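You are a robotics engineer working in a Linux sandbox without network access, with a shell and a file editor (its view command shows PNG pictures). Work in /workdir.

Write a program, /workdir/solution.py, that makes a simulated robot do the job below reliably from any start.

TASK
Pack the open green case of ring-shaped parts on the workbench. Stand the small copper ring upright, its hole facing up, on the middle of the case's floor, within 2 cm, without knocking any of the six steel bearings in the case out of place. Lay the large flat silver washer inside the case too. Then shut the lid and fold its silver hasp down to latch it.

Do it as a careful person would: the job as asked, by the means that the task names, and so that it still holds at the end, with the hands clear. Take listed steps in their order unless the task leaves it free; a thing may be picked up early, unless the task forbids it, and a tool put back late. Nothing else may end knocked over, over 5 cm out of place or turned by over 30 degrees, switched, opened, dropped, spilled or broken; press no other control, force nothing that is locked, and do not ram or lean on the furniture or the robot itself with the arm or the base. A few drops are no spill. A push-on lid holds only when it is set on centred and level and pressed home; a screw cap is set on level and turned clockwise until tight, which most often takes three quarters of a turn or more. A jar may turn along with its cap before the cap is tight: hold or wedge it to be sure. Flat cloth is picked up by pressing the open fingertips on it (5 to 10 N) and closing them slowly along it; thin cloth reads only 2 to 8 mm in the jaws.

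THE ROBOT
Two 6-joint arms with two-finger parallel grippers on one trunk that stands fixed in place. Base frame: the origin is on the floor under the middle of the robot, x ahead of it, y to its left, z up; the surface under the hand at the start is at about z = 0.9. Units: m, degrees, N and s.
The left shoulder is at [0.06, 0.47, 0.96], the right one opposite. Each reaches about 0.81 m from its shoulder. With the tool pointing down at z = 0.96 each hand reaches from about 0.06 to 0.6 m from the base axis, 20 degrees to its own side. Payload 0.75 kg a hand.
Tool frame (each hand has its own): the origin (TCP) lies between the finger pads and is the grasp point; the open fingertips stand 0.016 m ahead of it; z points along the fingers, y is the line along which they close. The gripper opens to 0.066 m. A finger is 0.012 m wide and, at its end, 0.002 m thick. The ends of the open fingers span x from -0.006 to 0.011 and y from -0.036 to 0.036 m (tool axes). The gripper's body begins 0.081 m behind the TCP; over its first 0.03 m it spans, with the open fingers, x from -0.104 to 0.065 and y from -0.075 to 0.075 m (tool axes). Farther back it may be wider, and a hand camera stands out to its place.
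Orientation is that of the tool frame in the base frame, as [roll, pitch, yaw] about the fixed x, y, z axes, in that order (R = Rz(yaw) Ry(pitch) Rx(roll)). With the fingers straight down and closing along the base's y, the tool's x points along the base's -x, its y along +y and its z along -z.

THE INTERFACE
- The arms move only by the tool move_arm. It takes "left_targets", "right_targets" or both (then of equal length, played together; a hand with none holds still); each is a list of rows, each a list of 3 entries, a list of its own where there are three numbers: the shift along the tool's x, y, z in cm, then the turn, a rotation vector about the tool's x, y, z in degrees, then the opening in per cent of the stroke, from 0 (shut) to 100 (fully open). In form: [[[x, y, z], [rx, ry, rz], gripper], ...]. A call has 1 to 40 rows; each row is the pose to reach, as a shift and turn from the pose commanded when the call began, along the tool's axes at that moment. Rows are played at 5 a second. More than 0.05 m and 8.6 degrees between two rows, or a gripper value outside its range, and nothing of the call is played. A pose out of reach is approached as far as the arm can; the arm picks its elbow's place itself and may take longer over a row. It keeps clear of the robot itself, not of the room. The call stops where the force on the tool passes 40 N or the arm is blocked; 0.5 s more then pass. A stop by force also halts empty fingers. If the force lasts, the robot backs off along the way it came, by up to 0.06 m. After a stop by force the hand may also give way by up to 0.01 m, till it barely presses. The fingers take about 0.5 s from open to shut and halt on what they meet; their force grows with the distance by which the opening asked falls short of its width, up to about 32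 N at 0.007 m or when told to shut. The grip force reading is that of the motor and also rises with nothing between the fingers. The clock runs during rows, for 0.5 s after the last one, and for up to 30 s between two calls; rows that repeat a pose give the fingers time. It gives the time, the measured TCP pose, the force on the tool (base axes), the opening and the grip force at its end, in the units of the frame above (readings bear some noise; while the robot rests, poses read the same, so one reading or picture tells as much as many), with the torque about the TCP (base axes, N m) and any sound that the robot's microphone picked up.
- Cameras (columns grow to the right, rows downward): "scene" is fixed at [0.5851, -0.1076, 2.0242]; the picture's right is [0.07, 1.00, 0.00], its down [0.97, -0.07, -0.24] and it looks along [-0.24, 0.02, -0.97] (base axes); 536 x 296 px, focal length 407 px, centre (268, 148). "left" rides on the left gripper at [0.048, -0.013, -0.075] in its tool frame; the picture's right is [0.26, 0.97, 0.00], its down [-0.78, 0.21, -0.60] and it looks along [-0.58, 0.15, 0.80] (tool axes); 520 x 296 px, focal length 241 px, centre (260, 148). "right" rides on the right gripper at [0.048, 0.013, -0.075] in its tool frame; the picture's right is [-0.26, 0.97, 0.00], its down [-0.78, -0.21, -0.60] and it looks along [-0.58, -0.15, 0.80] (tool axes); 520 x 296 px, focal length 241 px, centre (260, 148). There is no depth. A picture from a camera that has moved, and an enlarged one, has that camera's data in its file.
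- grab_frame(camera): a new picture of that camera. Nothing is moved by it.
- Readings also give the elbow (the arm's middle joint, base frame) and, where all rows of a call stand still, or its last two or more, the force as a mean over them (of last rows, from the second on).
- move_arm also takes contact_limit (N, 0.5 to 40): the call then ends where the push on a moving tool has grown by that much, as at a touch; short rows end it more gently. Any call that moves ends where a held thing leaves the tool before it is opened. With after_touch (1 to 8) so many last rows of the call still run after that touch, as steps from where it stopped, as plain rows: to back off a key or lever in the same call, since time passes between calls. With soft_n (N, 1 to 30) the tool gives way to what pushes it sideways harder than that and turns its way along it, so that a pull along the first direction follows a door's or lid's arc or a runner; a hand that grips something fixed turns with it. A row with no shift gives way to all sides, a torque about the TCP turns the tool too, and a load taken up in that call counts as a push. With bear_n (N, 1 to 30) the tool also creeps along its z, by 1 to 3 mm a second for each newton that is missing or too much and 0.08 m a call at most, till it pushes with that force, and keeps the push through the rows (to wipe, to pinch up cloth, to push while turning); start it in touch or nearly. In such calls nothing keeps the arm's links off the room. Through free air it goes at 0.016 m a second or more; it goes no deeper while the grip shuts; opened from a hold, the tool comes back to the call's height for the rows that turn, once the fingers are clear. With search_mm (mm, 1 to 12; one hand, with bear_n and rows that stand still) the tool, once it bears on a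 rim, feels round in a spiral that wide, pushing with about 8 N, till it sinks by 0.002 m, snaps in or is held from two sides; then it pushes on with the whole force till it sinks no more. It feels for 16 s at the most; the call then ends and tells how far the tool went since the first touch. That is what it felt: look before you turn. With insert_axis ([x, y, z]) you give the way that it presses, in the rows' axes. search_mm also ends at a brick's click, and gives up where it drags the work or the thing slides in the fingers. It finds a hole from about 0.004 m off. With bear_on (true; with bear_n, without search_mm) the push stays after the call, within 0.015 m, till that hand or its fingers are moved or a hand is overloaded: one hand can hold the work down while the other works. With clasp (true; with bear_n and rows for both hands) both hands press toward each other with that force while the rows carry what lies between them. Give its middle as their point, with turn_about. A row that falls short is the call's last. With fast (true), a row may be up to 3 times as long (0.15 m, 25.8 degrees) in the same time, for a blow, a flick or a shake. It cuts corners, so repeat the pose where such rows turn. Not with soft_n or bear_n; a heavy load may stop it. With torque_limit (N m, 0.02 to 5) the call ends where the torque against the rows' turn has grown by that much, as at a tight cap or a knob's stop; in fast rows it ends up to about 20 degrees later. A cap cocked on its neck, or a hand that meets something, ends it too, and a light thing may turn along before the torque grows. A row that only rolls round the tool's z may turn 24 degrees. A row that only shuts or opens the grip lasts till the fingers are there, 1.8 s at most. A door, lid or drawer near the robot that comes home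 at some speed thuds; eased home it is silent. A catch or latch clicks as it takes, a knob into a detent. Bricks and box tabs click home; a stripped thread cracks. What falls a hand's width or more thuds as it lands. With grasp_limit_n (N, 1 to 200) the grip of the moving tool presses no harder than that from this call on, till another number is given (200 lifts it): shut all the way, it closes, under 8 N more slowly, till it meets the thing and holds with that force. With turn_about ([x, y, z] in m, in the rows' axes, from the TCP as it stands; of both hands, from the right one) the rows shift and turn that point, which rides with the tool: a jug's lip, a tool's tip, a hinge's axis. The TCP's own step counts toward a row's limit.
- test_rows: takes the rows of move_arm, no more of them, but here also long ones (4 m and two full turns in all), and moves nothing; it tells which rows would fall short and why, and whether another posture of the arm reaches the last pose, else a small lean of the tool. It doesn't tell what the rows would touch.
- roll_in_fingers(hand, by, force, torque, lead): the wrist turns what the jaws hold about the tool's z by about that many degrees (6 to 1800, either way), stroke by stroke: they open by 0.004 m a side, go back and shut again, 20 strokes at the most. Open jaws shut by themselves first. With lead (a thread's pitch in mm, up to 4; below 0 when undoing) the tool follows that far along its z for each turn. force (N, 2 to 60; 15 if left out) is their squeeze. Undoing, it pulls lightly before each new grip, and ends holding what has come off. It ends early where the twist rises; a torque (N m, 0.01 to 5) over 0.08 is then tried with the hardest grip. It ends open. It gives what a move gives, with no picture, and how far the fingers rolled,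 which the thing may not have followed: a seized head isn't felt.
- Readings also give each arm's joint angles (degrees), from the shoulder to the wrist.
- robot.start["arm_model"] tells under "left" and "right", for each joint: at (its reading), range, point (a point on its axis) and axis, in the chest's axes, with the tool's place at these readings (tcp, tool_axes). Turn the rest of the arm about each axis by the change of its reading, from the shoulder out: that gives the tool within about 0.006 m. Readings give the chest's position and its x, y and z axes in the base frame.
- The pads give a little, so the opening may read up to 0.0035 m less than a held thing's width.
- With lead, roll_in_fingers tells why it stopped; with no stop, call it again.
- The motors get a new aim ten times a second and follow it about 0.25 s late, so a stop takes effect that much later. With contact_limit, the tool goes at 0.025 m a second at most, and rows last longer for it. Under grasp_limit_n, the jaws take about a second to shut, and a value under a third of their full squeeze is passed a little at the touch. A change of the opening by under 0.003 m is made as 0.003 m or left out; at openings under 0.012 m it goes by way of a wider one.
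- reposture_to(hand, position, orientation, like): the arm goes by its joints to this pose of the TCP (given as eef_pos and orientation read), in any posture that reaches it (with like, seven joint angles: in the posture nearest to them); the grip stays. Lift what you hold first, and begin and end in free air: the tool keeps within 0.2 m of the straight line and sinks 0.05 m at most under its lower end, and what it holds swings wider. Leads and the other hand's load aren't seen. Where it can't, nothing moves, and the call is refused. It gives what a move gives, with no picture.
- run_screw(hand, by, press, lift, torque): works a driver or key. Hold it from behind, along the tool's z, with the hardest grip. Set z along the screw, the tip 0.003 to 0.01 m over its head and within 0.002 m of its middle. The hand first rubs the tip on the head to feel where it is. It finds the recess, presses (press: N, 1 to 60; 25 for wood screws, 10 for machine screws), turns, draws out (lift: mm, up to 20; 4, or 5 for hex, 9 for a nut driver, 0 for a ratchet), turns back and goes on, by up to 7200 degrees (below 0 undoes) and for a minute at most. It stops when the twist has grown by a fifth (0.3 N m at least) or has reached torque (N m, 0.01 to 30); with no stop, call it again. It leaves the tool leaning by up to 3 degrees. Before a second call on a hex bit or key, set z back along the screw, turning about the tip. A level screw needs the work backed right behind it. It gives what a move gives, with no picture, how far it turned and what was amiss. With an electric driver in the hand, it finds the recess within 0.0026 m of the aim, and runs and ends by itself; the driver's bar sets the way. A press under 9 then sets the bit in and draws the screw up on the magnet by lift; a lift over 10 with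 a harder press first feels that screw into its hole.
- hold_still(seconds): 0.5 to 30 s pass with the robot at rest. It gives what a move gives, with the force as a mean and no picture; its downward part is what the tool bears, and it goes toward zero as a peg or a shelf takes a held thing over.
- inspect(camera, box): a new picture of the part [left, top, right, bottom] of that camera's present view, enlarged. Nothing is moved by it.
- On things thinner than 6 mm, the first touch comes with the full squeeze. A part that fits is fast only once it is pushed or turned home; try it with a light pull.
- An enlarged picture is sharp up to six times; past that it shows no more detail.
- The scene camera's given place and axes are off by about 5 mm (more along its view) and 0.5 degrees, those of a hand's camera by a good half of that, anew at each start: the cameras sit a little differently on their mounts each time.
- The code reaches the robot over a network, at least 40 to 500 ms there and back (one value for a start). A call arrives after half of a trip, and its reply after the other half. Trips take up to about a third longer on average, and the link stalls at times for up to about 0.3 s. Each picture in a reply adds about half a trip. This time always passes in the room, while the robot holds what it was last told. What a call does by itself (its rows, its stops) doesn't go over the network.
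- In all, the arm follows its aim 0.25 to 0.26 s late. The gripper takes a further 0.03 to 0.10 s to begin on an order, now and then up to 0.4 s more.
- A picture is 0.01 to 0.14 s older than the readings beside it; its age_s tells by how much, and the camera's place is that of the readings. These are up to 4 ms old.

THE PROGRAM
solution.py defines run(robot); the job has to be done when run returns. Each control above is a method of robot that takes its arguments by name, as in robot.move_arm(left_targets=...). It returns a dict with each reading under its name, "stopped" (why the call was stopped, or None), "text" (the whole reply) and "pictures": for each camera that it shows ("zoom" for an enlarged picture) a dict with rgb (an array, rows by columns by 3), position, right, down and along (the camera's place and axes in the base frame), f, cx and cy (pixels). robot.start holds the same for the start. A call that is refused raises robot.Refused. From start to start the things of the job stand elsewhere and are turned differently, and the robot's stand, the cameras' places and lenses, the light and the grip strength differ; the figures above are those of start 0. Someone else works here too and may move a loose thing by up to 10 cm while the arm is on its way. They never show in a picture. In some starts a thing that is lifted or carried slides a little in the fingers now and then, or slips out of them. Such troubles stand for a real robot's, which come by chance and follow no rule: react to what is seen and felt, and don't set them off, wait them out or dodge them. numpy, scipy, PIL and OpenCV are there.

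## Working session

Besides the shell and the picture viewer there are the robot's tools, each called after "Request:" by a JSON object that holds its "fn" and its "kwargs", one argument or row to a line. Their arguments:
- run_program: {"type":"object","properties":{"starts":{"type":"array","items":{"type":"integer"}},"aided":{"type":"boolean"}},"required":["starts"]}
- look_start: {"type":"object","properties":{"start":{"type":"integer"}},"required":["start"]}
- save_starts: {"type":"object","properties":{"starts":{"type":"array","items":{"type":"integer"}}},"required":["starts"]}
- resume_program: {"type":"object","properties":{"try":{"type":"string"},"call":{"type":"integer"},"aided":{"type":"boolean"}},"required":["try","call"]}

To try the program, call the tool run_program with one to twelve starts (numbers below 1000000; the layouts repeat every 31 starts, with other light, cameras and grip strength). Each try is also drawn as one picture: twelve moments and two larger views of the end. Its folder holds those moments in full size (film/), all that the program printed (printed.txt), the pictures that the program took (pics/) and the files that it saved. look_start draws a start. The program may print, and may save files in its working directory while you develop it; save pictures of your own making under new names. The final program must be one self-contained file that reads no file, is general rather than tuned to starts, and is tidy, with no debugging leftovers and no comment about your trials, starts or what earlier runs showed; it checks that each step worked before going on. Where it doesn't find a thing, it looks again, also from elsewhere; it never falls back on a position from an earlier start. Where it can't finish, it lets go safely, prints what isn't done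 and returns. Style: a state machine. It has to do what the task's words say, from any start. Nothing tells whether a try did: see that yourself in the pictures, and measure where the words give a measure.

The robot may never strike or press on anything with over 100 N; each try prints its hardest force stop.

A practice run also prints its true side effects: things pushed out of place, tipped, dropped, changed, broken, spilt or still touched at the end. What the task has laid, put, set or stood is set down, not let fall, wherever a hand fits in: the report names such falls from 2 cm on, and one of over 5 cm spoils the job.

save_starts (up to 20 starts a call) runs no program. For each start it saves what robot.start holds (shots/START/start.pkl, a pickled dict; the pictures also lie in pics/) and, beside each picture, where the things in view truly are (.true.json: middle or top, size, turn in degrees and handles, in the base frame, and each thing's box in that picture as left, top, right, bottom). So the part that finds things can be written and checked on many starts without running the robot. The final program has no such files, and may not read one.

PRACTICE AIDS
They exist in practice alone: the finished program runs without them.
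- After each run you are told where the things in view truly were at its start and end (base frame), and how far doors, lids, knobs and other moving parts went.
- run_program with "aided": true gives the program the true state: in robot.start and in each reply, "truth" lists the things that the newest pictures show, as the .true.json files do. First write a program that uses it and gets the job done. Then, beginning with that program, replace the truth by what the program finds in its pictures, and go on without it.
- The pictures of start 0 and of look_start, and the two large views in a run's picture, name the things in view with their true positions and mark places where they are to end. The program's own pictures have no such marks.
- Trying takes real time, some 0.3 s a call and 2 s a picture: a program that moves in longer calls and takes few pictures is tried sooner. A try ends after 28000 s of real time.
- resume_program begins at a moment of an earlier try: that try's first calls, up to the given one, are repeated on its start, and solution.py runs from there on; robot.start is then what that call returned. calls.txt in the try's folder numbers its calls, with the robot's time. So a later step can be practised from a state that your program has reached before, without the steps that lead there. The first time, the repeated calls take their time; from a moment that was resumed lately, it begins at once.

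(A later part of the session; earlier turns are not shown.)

```bash
cd /workdir && cat src/c1_case.py src/c2_find.py
```

```text
# ---------------------------------------------------------------- finding things

class Case:
    """The case: its middle, its yaw and the lid's angle (degrees). Its own x points to the hinge."""

    def __init__(self, x, y, yaw, lid=0.0):
        self.middle, self.yaw, self.lid = np.array([x, y, 0.0]), yaw, lid
        self.axes = turn("z", yaw)

    def world(self, points):
        return self.middle + np.asarray(points, float) @ self.axes.T

    def local(self, points):
        return (np.asarray(points, float) - self.middle) @ self.axes

    def lid_frame(self, angle):
        """Hinge point and axes: from the hinge to the free edge, along the hinge, out of the lid's top."""
        a = np.radians(angle)
        axes = np.array([[-np.cos(a), 0, np.sin(a)], [0, 1, 0], [np.sin(a), 0, np.cos(a)]])
        return self.world([CASE_X, 0, BENCH_Z + CASE_H]), self.axes @ axes

    def solids(self):
        hinge, axes = self.lid_frame(self.lid)
        return [self.world(box((-CASE_X, CASE_X), (-CASE_Y, CASE_Y), (BENCH_Z, BENCH_Z + CASE_H))),
                hinge + box((0, 2 * CASE_X), (-CASE_Y, CASE_Y), (0, LID_T)) @ axes.T]

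    def hasp_solids(self, angle):
        parts = (box((-0.001, 0), (-0.0115, 0.0115), (-HASP_LENGTH, 0)),
                 box((-0.010, 0), (-0.009, 0.009), (-HASP_LENGTH, 0.002 - HASP_LENGTH)))
        return [self.world(HASP_PIVOT + part @ turn("y", angle).T) for part in parts]

    def holds(self, points, margin=0.0):
        return np.all(np.abs(self.local(points)[..., :2]) + CASE_WALL + margin < [CASE_X, CASE_Y], -1)

    def ground(self, point):
        return FLOOR_Z if self.holds(point) else BENCH_Z


def find_case(view, hidden, shut=False):
    """Fit the case's outline to the largest green patch; None if it does not fit."""
    green = ~without_specks(~is_green(view.rgb), 3)
    count, labels, stats, centres = cv2.connectedComponentsWithStats(green.astype(np.uint8))
    if count < 2:
        return None
    largest = 1 + np.argmax(stats[1:, cv2.CC_STAT_AREA])
    patch = labels == largest
    pixels = outline_of(enlarge(patch.astype(np.float32), 2) > 0.5, 2)
    pixels = pixels[~hidden[tuple(pixels.round().astype(int).T[::-1])]]
    x, y, _ = view.on_level(centres[largest], BENCH_Z + CASE_H)
    if shut:
        pixels = pixels[view.on_level(pixels, BENCH_Z + CASE_H)[:, 0] < x + 0.7 * CASE_X]
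    if len(pixels) < 100:
        return None
    pixels = pixels[::len(pixels) // 300 + 1]
    per_mm = 0.001 * view.f / np.linalg.norm(view.pos - [x, y, BENCH_Z])
    best, best_score = None, 0.0
    for lid in [0] if shut else [110, 60, 10]:
        for yaw in (0, -30, 30):
            count = 3 if shut else 4
            fit, miss = fit_outline(view, pixels, lambda p: Case(*p).solids(), (x - 0.0003 * lid, y, yaw, lid)[:count],
                                    np.array([0.01, 0.01, 4, 5])[:count], per_mm * np.array([15, 4, 1.5]))
            case = Case(*fit)
            model = view.cover(case.solids()) & ~hidden
            filled = (model & patch).sum() / max((model | patch & ~hidden).sum(), 1)
            score = np.mean(miss < 1 + 2 * per_mm)
            if score > best_score and filled > 0.6 and -15 < case.lid < 125 and abs(case.yaw) < 50:
                best, best_score = case, score
            if best_score > 0.85:
                return best
    return best if best_score > 0.55 else None


class Part:
    """The ring or the washer: the place under its middle and, for a ring that lies, its axis' heading."""

    def __init__(self, foot, lying=None, clarity=0.0):
        self.foot, self.lying, self.clarity = np.array(foot, float), lying, clarity


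def on_bench(points, back_margin=0.0):
    low, high = WORK_AREA[0], np.subtract(WORK_AREA[1], (back_margin, 0))
    return np.all((points[..., :2] > low) & (points[..., :2] < high), -1)


def spokes(count=24):
    angles = np.arange(count) * 2 * np.pi / count
    return np.stack([np.cos(angles), np.sin(angles)], 1)


def shifted(image, cells):
    return np.roll(image, -np.round(cells).astype(int), (0, 1))


def tube(middle, axes, radius, length):
    """A cylinder along the last of the axes."""
    rim = radius * spokes(16) @ axes[:, :2].T
    return np.vstack([middle + rim + end * length / 2 * axes[:, 2] for end in (-1, 1)])


def ring_solid(part):
    if part.lying is None:
        return tube(part.foot + UP * RING_H / 2, np.eye(3), RING_R, RING_H)
    return tube(part.foot + UP * RING_R, turn("z", part.lying) @ turn("y", 90), RING_R, RING_H)


def standing_ring(view, light, foot):
    """The ring near foot whose bright rim and dark hole face up, or None."""
    cell, half = 0.0005, 50
    above = view.on_level(view.pixels(foot + UP * RING_H / 2), foot[2] + RING_H / 2)
    grid = level_grid(above - half * cell, (2 * half + 1,) * 2, foot[2] + RING_H, cell)
    top = view.sample(light, grid)
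    step = [shifted(top, u * 0.89 * RING_R / cell) - shifted(top, u * 0.64 * RING_R / cell) for u in spokes()]
    score = (np.percentile(step, 15, axis=0) + np.mean(step, 0))[25:-25, 25:-25] / 2
    i, j = np.unravel_index(np.argmax(score), score.shape)
    return Part(grid[i + 25, j + 25] - UP * RING_H, clarity=score[i, j]) if score[i, j] > 0.3 else None


def lying_ring(view, light, patch, ground):
    """The ring on its side that fills the patch, or None. Its axis runs along the streaks of light on it."""
    hull = cv2.convexHull(np.argwhere(patch)[:, ::-1].astype(np.int32))
    filled = cv2.fillConvexPoly(np.zeros(patch.shape, np.uint8), hull, 1) > 0
    middle = view.on_level(np.argwhere(filled).mean(0)[::-1], ground + RING_R)
    along, around = np.meshgrid(np.linspace(-0.3, 0.3, 7) * RING_H, np.linspace(-0.9, 0.9, 13))
    best, best_score = None, 0.0
    for heading in range(0, 180, 5):
        axis = turn("z", heading)[:, 0]
        across = unit(np.cross(axis, view.pos - middle))
        barrel = np.stack([along, RING_R * np.sin(around), RING_R * np.cos(around)], -1)
        shade = view.sample(light, middle + barrel @ np.stack([axis, across, np.cross(across, axis)]))
        ring = Part(middle - UP * RING_R, heading)
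        model = view.cover([ring_solid(ring)])
        overlap = (model & filled).sum() / (model | filled).sum()
        score = overlap - 0.5 * shade.std(1).mean() / (shade.std() + 0.03)
        if overlap > 0.6 and score > best_score:
            best, best_score = ring, score
    return best


def find_rings(view, hidden, case):
    """All copper patches of the ring's size and shape."""
    light, red, yellow = tones(cv2.GaussianBlur(view.rgb, (0, 0), 0.6))
    wood = ~hidden & (red > 0) & (yellow > 0.05)
    redder = red - (np.median(red[wood]) if wood.mean() > 0.1 else 0.15)
    copper = (redder > 0.2) & (yellow < 1.6 * red) & ~hidden
    per_mm = 0.001 * view.f / (view.pos[2] - BENCH_Z)
    count, labels, stats, centres = cv2.connectedComponentsWithStats(grow(copper, 3 + 2 * int(per_mm)).astype(np.uint8))
    rings = []
    for label in range(1, count):
        foot = view.on_level(centres[label], BENCH_Z + RING_H / 2)
        foot = view.on_level(centres[label], case.ground(foot) + RING_H / 2) - UP * RING_H / 2
        width = 2 * RING_R * view.f / np.linalg.norm(view.pos - foot)
        if not (on_bench(foot, 0.06) and 8 < width and 0.6 * width < stats[label, 2:4].max() < 2 * width + 3):
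            continue
        patch = copper & (labels == label)
        ring = standing_ring(view, light, foot)
        if ring is None or np.mean(grow(view.cover([ring_solid(ring)]), 3 + int(width / 8))[patch]) < 0.85:
            whole = not grow(patch, 5)[hidden].any() and view.shows(foot, 0.6 * width)
            ring = lying_ring(view, light, patch, foot[2]) if whole and redder[patch].max() > 0.35 else None
        if ring is not None:
            rings.append(ring)
    return rings


class Edges:
    """The edges of light and colour on a level grid of millimetres."""

    def __init__(self, view, grid, valid):
        light, self.red, yellow = (view.sample(tone, grid) for tone in tones(cv2.GaussianBlur(view.rgb, (0, 0), 0.7)))
        di, dj = np.gradient(np.stack([light, 2.5 * self.red, 1.5 * yellow], -1), axis=(0, 1))
        weight = ~grow(~valid, 3)
        self.even, self.mixed, self.total = (cv2.GaussianBlur(t.sum(-1) * weight, (0, 0), 0.8)
                                             for t in (di * di - dj * dj, 2 * di * dj, di * di + dj * dj))

    def circle(self, radius):
        """For each spoke, the strength of the edge that runs round every cell at that radius."""
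        radial = [shifted((c * c - s * s) * self.even + 2 * c * s * self.mixed, 1000 * radius * np.array([c, s]))
                  for c, s in spokes()]
        return np.sqrt(np.maximum(radial, 0))


def in_sight(view, hidden, grid):
    return view.shows(grid) & (view.sample(hidden.astype(np.float32), grid) < 0.01)


def find_washers(view, hidden, case, around, level, radius):
    """Plain grey discs of the washer's size with a hole, within radius of around; the clearest first."""
    half = int(1000 * radius) + 20
    grid = level_grid(around - half / 1000, (2 * half + 1,) * 2, level + WASHER_H)
    valid = in_sight(view, hidden, grid) & on_bench(grid)
    if valid.sum() < 1000:
        return []
    (i0, j0), (i1, j1) = np.argwhere(valid).min(0), np.argwhere(valid).max(0) + 1
    grid, valid = grid[i0:i1, j0:j1], valid[i0:i1, j0:j1]
    edges = Edges(view, grid, valid)
    rim = np.sort(edges.circle(0.98 * WASHER_R), 0)[4:12].mean(0)
    face = np.sqrt(np.median([shifted(edges.total, 600 * WASHER_R * u) for u in spokes(12)], 0))
    score = rim / (face + 0.006) * valid
    washers = []
    for _ in range(4):
        i, j = np.unravel_index(np.argmax(score), score.shape)
        if score[i, j] < 1.2:
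            break
        distance = apart(grid, grid[i, j])
        holed = np.sqrt(edges.total[distance < 0.005].mean()) > 1.8 * (face[i, j] + 0.006)
        if holed and abs(np.median(edges.red[valid & (distance < WASHER_R - 0.003)])) < 0.22:
            top = view.on_level(view.pixels(grid[i, j]), case.ground(grid[i, j]) + WASHER_H)
            washers.append(Part(top - UP * WASHER_H, clarity=score[i, j]))
        score[distance < 2 * WASHER_R] = 0
    return washers


def find_bearings(view, hidden, case):
    """Middles of the nested circles of a bearing's size on the case's floor, in the case's own axes."""
    local = level_grid((-CASE_X, -CASE_Y), (int(2000 * CASE_X), int(2000 * CASE_Y)), FLOOR_Z + BEARING_H)
    grid = case.world(local)
    over_wall = case.holds(view.on_level(view.pixels(grid), BENCH_Z + CASE_H))
    edges = Edges(view, grid, in_sight(view, hidden, grid) & case.holds(grid) & over_wall)
    rings = np.mean([edges.circle(share * BEARING_R) for share in (0.4, 0.6, 0.8, 1.0)], 0)
    score = np.sort(rings, 0)[2:10].mean(0) * case.holds(grid, 0.7 * BEARING_R)
    least, bearings = max(0.05, 0.25 * score.max()), []
    while score.max() > least:
        bearings.append(local[np.unravel_index(np.argmax(score), score.shape)])
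        score[apart(local, bearings[-1]) < 2 * BEARING_R] = 0
    return bearings


def find_hasp(view, hidden, case):
    """The angle of a hasp that is nearly down, from its outline on the green wall; None if that does not fit."""
    light, red, _ = tones(cv2.GaussianBlur(view.rgb, (0, 0), 0.7))
    reach = grow(view.cover(case.hasp_solids(0)), 41) & ~hidden
    if reach.sum() < 1000:
        return None
    wall = reach & (red <= np.median(red[reach]))
    metal = enlarge(np.minimum(red - np.median(red[wall]) - 0.28, light - np.median(light[wall]) + 0.3), 2) > 0
    count, labels = cv2.connectedComponents(without_specks(metal, 5).astype(np.uint8))
    patches = [labels == label for label in range(1, count) if reach[labels[::2, ::2] == label].all()]
    pixels = outline_of(max(patches, key=np.sum), 2)[::2] if patches else []
    if len(pixels) < 50:
        return None
    sideways = view.axes[:, :2]
    fit, miss = fit_outline(view, pixels, lambda p: [solid + sideways @ p[1:] for solid in case.hasp_solids(p[0])],
                            (5, 0, 0), np.array([5, 0.002, 0.002]), (8, 3, 1))
    return fit[0] if np.mean(miss < 1.5) > 0.7 else None


def find_clutter(bench):
    """Cells of the map that are neither wood nor the green case."""
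    light, red, yellow = tones(cv2.GaussianBlur(bench.rgb, (0, 0), 1.2))
    known = bench.seen & on_bench(bench.grid) & ~grow(is_green(bench.rgb), 9)
    if not known.any():
        return known
    light, red, yellow = (tone - np.median(tone[known]) for tone in (light, red, yellow))
    odd = known & ((np.abs(red) > 0.17) | (yellow > 0.3) | (yellow < -0.2) & (light < -0.5))
    _, labels, stats, _ = cv2.connectedComponentsWithStats(grow(odd, 5).astype(np.uint8))
    return odd & (stats[:, 2:4].max(1) > 22)[labels]
```

```bash
cd /workdir && cat src/d_arm.py src/e1_plan.py
```

```text
# ---------------------------------------------------------------- arms

def finger_solids(opening, length):
    """The last length of both fingers (tool axes)."""
    solids = []
    for side in (-1, 1):
        parts = []
        for back, thick in ((0.0, 0.002), (min(length, 0.03), 0.002 + 0.56 * min(length, 0.03)),
                            (length, 0.002 + min(0.56 * length, 0.03))):
            half = TIP_HALF + 0.175 * back
            parts.append(box((TIP[0] - half, TIP[0] + half), side * (opening / 2 + np.array([0, thick])),
                             (TIP[2] - back,)))
        solids.append(np.concatenate(parts))
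    return solids


def hand_solids(p, R, opening):
    """Fingers, their rail, the bracket, the camera and the motor."""
    parts = finger_solids(opening, 0.06) + [
        box((-0.02, 0.025), np.array([-1, 1]) * (opening / 2 + 0.038), (-0.081, -0.044)),
        box((-0.03, 0.036), (-0.075, 0.075), (-0.11, -0.081)),
        box((-0.118, -0.03), (-0.024, 0.024), (-0.15, -0.085)),
        box((0.036, 0.065), (-0.035, 0.035), (-0.1, -0.063)),
        box((-0.035, 0.035), (-0.035, 0.035), (-0.23, -0.11))]
    return [p + part @ R.T for part in parts]


class Chain:
    """Kinematics of one arm."""

    def __init__(self, model, chest):
        self.used = [i for i, axis in enumerate(model["axis"]) if np.any(axis)]
        self.zero = np.radians(model["at"])[self.used]
        self.limits = np.radians(model["range"])[self.used]
        self.axes = np.array([unit(np.array(model["axis"][i])) for i in self.used])
        self.points = np.array(model["point"])[self.used] + chest
        self.tcp = np.array(model["tcp"]) + chest
        self.tool = Rot.from_matrix(np.transpose(model["tool_axes"])).as_matrix()

    def forward(self, q):
        """TCP, tool axes, the joints' points and the Jacobian."""
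        R, t, axes, points = np.eye(3), np.zeros(3), [], []
        for axis, point, Q in zip(self.axes, self.points, rotmat(self.axes * (q - self.zero)[:, None])):
            axes.append(R @ axis)
            points.append(R @ point + t)
            t, R = t + R @ (point - Q @ point), R @ Q
        tcp, axes, points = R @ self.tcp + t, np.array(axes), np.array(points)
        return tcp, R @ self.tool, points, np.vstack([np.cross(axes, tcp - points).T, axes.T])

    def inverse(self, p, R, q):
        for _ in range(12):
            tcp, axes, _, J = self.forward(q)
            miss = np.r_[p - tcp, rotvec(R @ axes.T)]
            if np.abs(miss).max() < 2e-5:
                break
            q = q + np.clip(np.linalg.solve(J.T @ J + 2e-5 * np.eye(6), J.T @ miss), -0.4, 0.4)
        return q, J

    def posture(self, p, R):
        """Joint angles for a pose, with the elbow up and the wrist bent forward."""
        wrist = p - WRIST_BACK * R[:, 2] - self.points[1]
        swing = np.arctan2(wrist[1], wrist[0]) * self.axes[0][2]
        q = np.array([swing, 0.3, 1.4, 0.0, 1.2, 0.0])
        q[5] = rotvec(R @ self.forward(q)[1].T) @ self.forward(q)[3][3:, 5]
        for _ in range(3):
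            q, _ = self.inverse(p, R, q)
        if q[4] < 0:
            q = q + [0, 0, 0, np.pi, -2 * q[4], np.pi]
        return (q + np.pi) % (2 * np.pi) - np.pi

    def allows(self, p, R):
        q = self.posture(p, R)
        within = np.all((q > self.limits[:, 0] + 0.1) & (q < self.limits[:, 1] - 0.1))
        return within and q[4] > 0.25 and np.linalg.norm(self.forward(q)[0] - p) < 0.002


class Offset:
    """Shift and turn from a hand's reading to its true pose on the map.

    It is put down to an offset in each joint and to the map's own shift and turn, fitted to all looks so far.
    """
    SPREAD = np.r_[np.radians([0.2, 0.4, 0.7, 1.8, 1.5, 1.8]), 0.02, 0.02, 0.003, 0.01]
    NOISE = np.repeat([0.001, 0.004], 3)

    def __init__(self, chain):
        self.chain = chain
        self.weight, self.evidence = np.diag(self.SPREAD ** -2.0), np.zeros(10)
        self.causes, self.unexplained = np.zeros(10), np.zeros(6)

    def effects(self, q):
        tcp, _, _, J = self.chain.forward(q)
        return np.c_[J, np.eye(6, 3), np.r_[np.cross(UP, tcp), UP]]

    def at(self, q):
        offset = self.effects(q) @ self.causes + self.unexplained
        return offset[:3], rotmat(offset[3:])

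    def learn(self, q, shift, twist):
        offset, effects = np.r_[shift, rotvec(twist)], self.effects(q)
        self.weight += effects.T / self.NOISE ** 2 @ effects
        self.evidence += effects.T / self.NOISE ** 2 @ offset
        self.causes = np.linalg.solve(self.weight, self.evidence)
        self.unexplained = offset - effects @ self.causes


class Arm:
    """One arm, driven by true poses in the frame of the bench map."""

    def __init__(self, robot, side, bench):
        self.robot, self.side, self.bench = robot, side, bench
        self.chain = Chain(robot.start["arm_model"][side], np.array(robot.start["chest position"]))
        self.shoulder, self.offset, self.placed_at = self.chain.points[1], Offset(self.chain), None
        self.take_in(robot.start)
        self.aim, self.adrift = self.read, False
        self.rest = (self.shoulder + [0.15, 0, 0.2], tool_axes(0, 0))
        self.grip, self.taken_at = self.opening, None
        self.way, self.trim = np.zeros(6), np.zeros(6)
        self.camera = Camera(robot, side)
        given, (p, R) = self.camera.first, self.read
        self.mount = (R.T @ (given.pos - p), R.T @ given.axes)
        self.mount_known = False
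        self.calibrate_mount(given)

    def take_in(self, reply):
        side = self.side
        self.read = (np.array(reply[side + "_eef_pos"], float), turn("xyz", reply[side + "_orientation"]))
        self.joints = np.radians(reply[side + "_joint angles"])[self.chain.used]
        self.shift, self.twist = self.offset.at(self.joints)
        self.opening = reply[side + "_opening"]

    @property
    def pose(self):
        return self.read[0] + self.shift, self.twist @ self.read[1]

    @property
    def is_gripping(self):
        return self.grip == 0 and self.opening > 0.006

    def solids(self):
        joints = self.chain.forward(self.joints)[2] + self.shift
        cube = box(*[(-0.045, 0.045)] * 3)
        links = [np.vstack([a + cube, b + cube]) for a, b in zip(joints, joints[1:])]
        return hand_solids(*self.pose, self.opening) + links

    def stretch(self, p, R):
        """Distance from the shoulder to the wrist."""
        return np.linalg.norm(p - self.shift - WRIST_BACK * R[:, 2] - self.shoulder)

    def bearing_of(self, point):
        return np.degrees(np.arctan2(*(point - self.shoulder)[1::-1]))

    def calibrate_mount(self, view):
        """Find the camera's true place on the hand from the outline of the fingertips."""
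        view = view.placed(*self.mount)
        tips = finger_solids(self.opening, 0.012)
        near = grow(view.cover(tips), 41)
        red = view.rgb[..., 0]
        level = 0.5 * (np.percentile(red[near], 8) + np.percentile(red[near], 70))
        pixels = outline_of(enlarge(red, 3) < level, 3)
        pixels = pixels[near[tuple(pixels.round().astype(int).T[::-1])]][::2]
        if len(pixels) < 50:
            return
        fingers = finger_solids(self.opening, 0.03)
        offset, miss = fit_outline(view, pixels, lambda x: [f - x for f in fingers], np.zeros(3), 0.001, (6, 2, 0.7))
        if np.mean(miss < 1.0) > 0.6 and np.linalg.norm(offset) < 0.013:
            self.mount, self.mount_known = (self.mount[0] + offset, self.mount[1]), True

    def hand_view(self, view):
        p, R = self.pose
        return view.placed(p + R @ self.mount[0], R @ self.mount[1])

    def unhidden(self, view):
        """Pixels of the hand's camera that the fingers leave free."""
        bulk = [box((-0.02, 0.03), side * (self.opening / 2 + np.array([0, 0.04])), (-0.06, -0.04)) for side in (-1, 1)]
        return ~grow(view.placed(*self.mount).cover(finger_solids(self.opening, 0.06) + bulk), 9)

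    def look(self):
        """Take a picture and correct the hand's pose by it, if it shows enough of the bench."""
        view = self.camera.grab()
        if not self.mount_known and self.opening > 0.03:
            self.calibrate_mount(view)
        free = self.unhidden(view) & ~grow(is_green(view.rgb), 7)
        moved = np.inf if self.placed_at is None else (
            np.linalg.norm(self.read[0] - self.placed_at[0])
            + 0.2 * np.linalg.norm(rotvec(self.read[1] @ self.placed_at[1].T)))
        doubt = np.minimum([0.016, 0.08], np.array([0.001, 0.004]) + moved * np.array([0.025, 0.1]))
        fix = self.bench.register(self.hand_view(view), free, self.pose[0], doubt)
        if fix is not None:
            self.shift, self.twist, self.placed_at = self.shift + fix[:3], rotmat(fix[3:]) @ self.twist, self.read
            self.offset.learn(self.joints, self.shift, self.twist)
        return self.hand_view(view)

    def lead(self, reach):
        """Joint angles by which the command runs ahead, against the joints' friction."""
        lead = 0.15 * self.way
        lead[1] = -4.1 * reach if self.way[1] < 0 else -0.1
        lead[2] = -0.5 if self.way[2] < 0 else 0.2
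        return np.radians(lead) + self.trim

    def commands(self, poses, step):
        """Commanded poses, one a row, that take the hand through the true poses.

        The TCP goes straight; over a wide turn the tool turns as even motions of the joints would turn it.
        """
        p0, R0 = self.read
        q, _ = self.chain.inverse(p0, R0, self.joints)
        result = []
        for p, R in poses:
            wide = np.linalg.norm(rotvec(R0.T @ R)) > 0.5
            q0, q1 = q, self.chain.posture(p - self.shift, R)
            shift, twist = self.offset.at(q1)
            p, R = p - shift, twist.T @ R
            swing = rotvec(R0.T @ R)
            angle = max(np.linalg.norm(swing), wide * np.abs(q1 - q0).max())
            count = int(max(np.linalg.norm(p - p0) / step, angle / min(4 * step, 0.125))) + 1
            for t in np.arange(1, count + 1) / count:
                pt = p0 + t * (p - p0)
                Rt = self.chain.forward(q0 + t * (q1 - q0))[1] if wide and t < 1 else R0 @ rotmat(t * swing)
                wrist = pt - WRIST_BACK * Rt[:, 2] - self.shoulder
                pt = pt - unit(wrist) * max(0, np.linalg.norm(wrist) - WRIST_REACH - 0.005)
                last, (q, J) = q, self.chain.inverse(pt, Rt, q)
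                self.way = np.where(np.abs(q - last) > 0.001, np.sign(q - last), self.way)
                ahead = J @ self.lead(np.linalg.norm((pt - self.shoulder)[:2]))
                result.append((pt + ahead[:3], rotmat(ahead[3:]) @ Rt))
            p0, R0 = p, R
        return result

    def play(self, commands, **options):
        """Send commanded poses as rows. False if the call was cut short."""
        rows, (p0, R0) = [], self.aim
        for p, R in commands:
            swing = rotvec(R0.T @ R)
            count = int(max(np.linalg.norm(p - p0) / 0.045, np.linalg.norm(swing) / 0.14)) + 1
            rows += [(p0 + t * (p - p0), R0 @ rotmat(t * swing)) for t in np.arange(1, count + 1) / count]
            p0, R0 = p, R
        percent = float(np.clip(100 * self.grip / STROKE, 0, 100))
        for first in range(0, len(rows), 40):
            part, (p0, R0) = rows[first:first + 40], self.aim
            targets = [[(R0.T @ (p - p0) * 100).tolist(), np.degrees(rotvec(R0.T @ R)).tolist(), percent]
                       for p, R in part]
            reply = self.robot.move_arm(**{self.side + "_targets": targets}, **options)
            self.take_in(reply)
            self.aim = part[-1]
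            if reply["stopped"] or "out of reach" in reply["text"]:
                self.aim, self.way, self.trim, self.adrift = self.read, np.zeros(6), np.zeros(6), True
                return False
        return True

    def move(self, *poses, step=0.025, **options):
        commands = self.commands(poses, step)
        return self.play(commands + commands[-1:], **options)

    def press_line(self):
        """Down, and a little toward the shoulder, as the soft arm spreads under a load."""
        return unit(-UP - 0.12 * turn("z", self.bearing_of(self.read[0]))[:, 0])

    def bear_down(self, newtons):
        """Press, and keep pressing till the hand is moved."""
        self.adrift = True
        axis = self.aim[1].T @ self.press_line()
        self.play([self.aim] * 8, bear_n=newtons, bear_on=True, insert_axis=axis.tolist())

    def is_bearing(self):
        return self.side + "_still pressing with" in self.robot.hold_still(seconds=0.5)

    def ease_off(self):
        """Lift the hand from a press, whose command may have crept 0.08 m into the work."""
        self.move((self.pose[0] - 0.11 * self.press_line(), self.pose[1]), step=0.012)

    def anchor(self):
        """In free air, make the commanded pose known again after a stop or a press has shifted it."""
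        if self.adrift:
            p, R = self.read
            angles = Rot.from_matrix(R).as_euler("xyz", degrees=True)
            self.take_in(self.robot.reposture_to(hand=self.side, position=p.tolist(), orientation=angles.tolist()))
            self.aim, self.way, self.trim, self.adrift = (p, R), np.zeros(6), np.zeros(6), False

    def settle(self, p, R, within=0.002, tries=3):
        """Work off what the soft joints leave between the hand and the pose, in free air."""
        for _ in range(tries):
            here, axes = self.pose
            miss = np.r_[p - here, rotvec(R @ axes.T)]
            if np.linalg.norm(miss * [1, 1, 0.3, 0.1, 0.1, 0.1]) < within:
                break
            J = self.chain.forward(self.joints)[3]
            change = np.linalg.solve(J.T @ J + 2e-5 * np.eye(6), J.T @ miss)
            gain = np.where(change * self.way < 0, 0.4, 0.9)
            self.trim = np.clip(self.trim + gain * change, -0.025, 0.025)
            if not self.move((p, R)):
                return False
        return True

    def set_grip(self, opening, **options):
        self.grip = opening
        return self.play([self.aim] * 2, **options)


# ---------------------------------------------------------------- planning

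@dataclass(frozen=True)
class Kind:
    """A kind of part: its size, the fingertips' height over its foot (at zero they press), and the
    heights over that from which the hand looks at it."""
    name: str
    radius: float
    height: float
    gap: float
    hovers: tuple

    def opening(self, tight):
        """The jaws' opening round the part: tight to let go of it, and to take it from among the bearings."""
        return 2 * self.radius + (0.009 if tight else 0.017)

    def is_held(self, arm):
        return -0.008 < arm.opening - 2 * self.radius < 0.003

    def grasp(self, foot, heading, lean):
        """Pose of the hand whose fingers close on such a part."""
        R = tool_axes(heading, lean)
        if self.gap > 0:
            pinch = TIP - [0, 0, 0.005]
        else:
            pinch = TIP + [0.7 * TIP_HALF * np.clip(lean / 15, -1, 1), 0, 0]
        p = foot - R @ pinch
        p[2] = foot[2] + self.gap + tips_below(R, 0)
        return p, R


RING = Kind("ring", RING_R, RING_H, 0.002, (0.026,))
WASHER = Kind("washer", WASHER_R, WASHER_H, 0.0, (0.035, 0.012))


def tips_below(R, opening):
    """How far the lowest corner of the fingertips lies under the TCP."""
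    return TIP_SKIN - min((finger @ R.T)[:, 2].min() for finger in finger_solids(opening, 0.03))


def raised(pose, height):
    return pose[0] + height * UP, pose[1]


def overhead(pose):
    """The pose at the height at which the fingers and their load clear the case's walls."""
    return raised(pose, max(0, CARRY_Z - pose[0][2]))


def hand_cloud(opening):
    """Points all over the hand (tool axes)."""
    cloud = []
    for solid in hand_solids(np.zeros(3), np.eye(3), opening):
        spacing = 0.006 if solid[:, 2].max() > 0 else 0.016
        a, b = solid[np.array(np.triu_indices(len(solid), 1))]
        points = (a + np.linspace(0, 1, 13)[:, None, None] * (b - a)).reshape(-1, 3)
        cloud += [solid, points[np.unique((points / spacing).round(), axis=0, return_index=True)[1]]]
    return np.vstack(cloud)


def off_prism(across, along):
    """Signed distance from a prism, given those from its sides and from its ends."""
    return np.hypot(np.maximum(across, 0), np.maximum(along, 0)) + np.minimum(np.maximum(across, along), 0)


def off_rectangle(points, half):
    return off_prism(*(np.abs(points[:, :2]) - half).T)


def crowding(distances, wanted):
    """Cost of coming nearer than wanted, steep where things would touch."""
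    nearest = distances.min()
    return 4 * max(0, 1 - nearest / wanted) ** 2 + 5000 * max(0, 0.003 - nearest)


@dataclass
class Plan:
    """How an arm takes a part and brings it by the gate to the goal; take and leave are heading and lean."""
    cost: float
    arm: Arm
    take: tuple
    leave: tuple
    goal: np.ndarray
    gate: np.ndarray = None


class Planner:
    """Chooses arm, heading and lean so that the hand keeps clear of the case and of what stands about."""
    LEANS = (-25, -15, 0, 10, 18, 25, 30, 35)
    HEADINGS = range(0, 360, 15)
    CLUTTER_H = 0.03

    def __init__(self, arms, case, back, clutter, bits, kind, part, failed):
        """From back on the bench may be full of tools. bits are the small things as (middle, radius, top);
        failed are the headings with which the part was missed before."""
        self.arms, self.case, self.back, self.bits = arms, case, back, bits
        self.kind, self.part, self.failed = kind, part, failed
        grid = level_grid(BenchMap.CORNER, BenchMap.SHAPE, BENCH_Z)
        free = ~clutter | (apart(grid, part.foot) < kind.radius + 0.01) | case.holds(grid)
        self.room = cv2.distanceTransform(free.astype(np.uint8), cv2.DIST_L2, 3) / 1000
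        self.clouds = {"take": hand_cloud(kind.opening(case.holds(part.foot))), "leave": hand_cloud(kind.opening(True))}

    def off_walls(self, points):
        local = self.case.local(points)
        half = np.array([CASE_X, CASE_Y])
        across = np.maximum(off_rectangle(local, half), -off_rectangle(local, half - CASE_WALL))
        return off_prism(across, points[:, 2] - BENCH_Z - CASE_H)

    def off_lid(self, points):
        hinge, axes = self.case.lid_frame(self.case.lid)
        local = (points - hinge) @ axes - [CASE_X, 0, LID_T / 2]
        return off_prism(off_rectangle(local, (CASE_X, CASE_Y)), np.abs(local[:, 2]) - LID_T / 2)

    def off_small_things(self, points):
        cells = np.clip(((points[:, :2] - BenchMap.CORNER) * 1000).astype(int), 0, np.array(BenchMap.SHAPE) - 1)
        z = points[:, 2]
        distances = [off_prism(self.room[tuple(cells.T)], z - BENCH_Z - self.CLUTTER_H)]
        distances += [off_prism(apart(points, middle) - radius, z - top) for middle, radius, top in self.bits]
        return np.min(distances, 0)

    def cost(self, arm, stage, foot, heading, lean):
        p, R = self.kind.grasp(foot, heading, lean)
        high = overhead((p, R))[0]
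        stretch = arm.stretch(high, R)
        roll = abs((heading - arm.bearing_of(p - WRIST_BACK * R[:, 2]) + 180) % 360 - 180)
        if stretch > WRIST_REACH or stretch < 0.22 or roll > 160:
            return np.inf
        points = p + self.clouds[stage] @ R.T
        body = points[self.clouds[stage][:, 2] < -0.04]
        way = np.vstack([points] + [body + high - p - [back, 0, 0] for back in (0, 0.03, 0.06)])
        beyond = np.maximum(points[:, 0] - self.back, 0) * np.minimum(points[:, 2] - BENCH_Z, 0.15)
        repeats = sum(stage == "take" and np.cos(np.radians(heading - other)) > 0.8 for other in self.failed)
        return (crowding(self.off_walls(points), 0.018) + crowding(self.off_lid(way), 0.025)
                + crowding(self.off_small_things(points[points[:, 2] < BENCH_Z + 0.06]), 0.018)
                + crowding(body[:, 2] - foot[2], 0.025) + 2500 * beyond.max()
                + (max(0, stretch - 0.54) / 0.04) ** 2 + (roll / 130) ** 2 + (lean / 35) ** 2 + 2 * repeats)

    def best(self, arm, stage, foot, lean, headings):
        """Cost and (heading, lean) of the best pose that the joints allow."""
        for cost, heading in sorted((self.cost(arm, stage, foot, heading, lean), heading) for heading in headings):
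            if cost < np.inf and arm.chain.allows(*self.kind.grasp(foot, heading, lean)):
                return cost, (heading, lean)
        return np.inf, None

    def grips(self):
        """Headings and lean to take the part, lean to leave it, and a cost.

        A ring that lies is tipped upright between the two leans, or else only brought into the open.
        """
        if self.part.lying is None:
            return [(self.HEADINGS, lean, lean, 0) for lean in self.LEANS]
        square = self.part.lying + np.arange(0, 360, 90)
        return ([(square[::2], lean, lean - np.sign(lean) * 66, 0) for lean in (-35, -28, 28, 35)]
                + [(square, lean, lean, 8) for lean in self.LEANS])

    def carry(self, goal):
        """The best way for one arm to move the part to the goal, or None."""
        plans = []
        for arm in self.arms:
            for headings, lean, final_lean, extra in self.grips():
                first, take = self.best(arm, "take", self.part.foot, lean, headings)
                if take is not None:
                    second, leave = self.best(arm, "leave", goal, final_lean, self.HEADINGS)
                    plans.append(Plan(first + second + extra, arm, take, leave, goal))
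        return min((plan for plan in plans if plan.cost < np.inf), key=lambda plan: plan.cost, default=None)

    def open_spot(self):
        """A free place on the bench beside the case that both arms reach well, near the part."""
        spots = level_grid((0.30, -0.3), (8, 31), BENCH_Z, 0.02).reshape(-1, 3)
        room = np.min([self.off_walls(spots), self.off_lid(spots + 0.1 * UP), self.off_small_things(spots)], 0)
        far = np.max([apart(spots, arm.shoulder) for arm in self.arms], 0)
        cost = 30 * np.maximum(0.065 - room, 0) + 10 * np.maximum(far - 0.56, 0) + apart(spots, self.part.foot)
        return spots[np.argmin(cost + 10 * self.case.holds(spots))]

    def gate(self, plan):
        """The place over the case's wall from which the part gets to its goal without passing over anything."""
        def cost(gate):
            way = np.linspace(gate, plan.goal, 20)
            room = min((apart(way, middle).min() - radius for middle, radius, _ in self.bits), default=1)
            stretch = plan.arm.stretch(*overhead(self.kind.grasp(gate, *plan.leave)))
            length = apart(self.part.foot, gate) + apart(gate, plan.goal)
            return length + 20 * max(0, 0.022 - room) + 50 * max(0, stretch - WRIST_REACH + 0.01)

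        if self.case.holds(self.part.foot) or not self.case.holds(plan.goal):
            return plan.goal
        gates = [(0, -CASE_Y), (0, CASE_Y)] + [(-CASE_X, y) for y in np.linspace(-0.12, 0.12, 25)]
        return min((self.case.world([x, y, FLOOR_Z]) for x, y in gates), key=cost)

    def plan(self, goal):
        """Straight to the goal if one arm does that well, else to a place where the other arm takes over."""
        plan = self.carry(goal) if self.part.lying is None else None
        spot = self.open_spot()
        if plan is None or plan.cost > 9 and apart(spot, self.part.foot) > 0.03:
            relay = self.carry(spot)
            if plan is None or relay is not None and relay.cost + 6 < plan.cost:
                plan = relay
        if plan is not None:
            plan.gate = self.gate(plan)
        return plan
```

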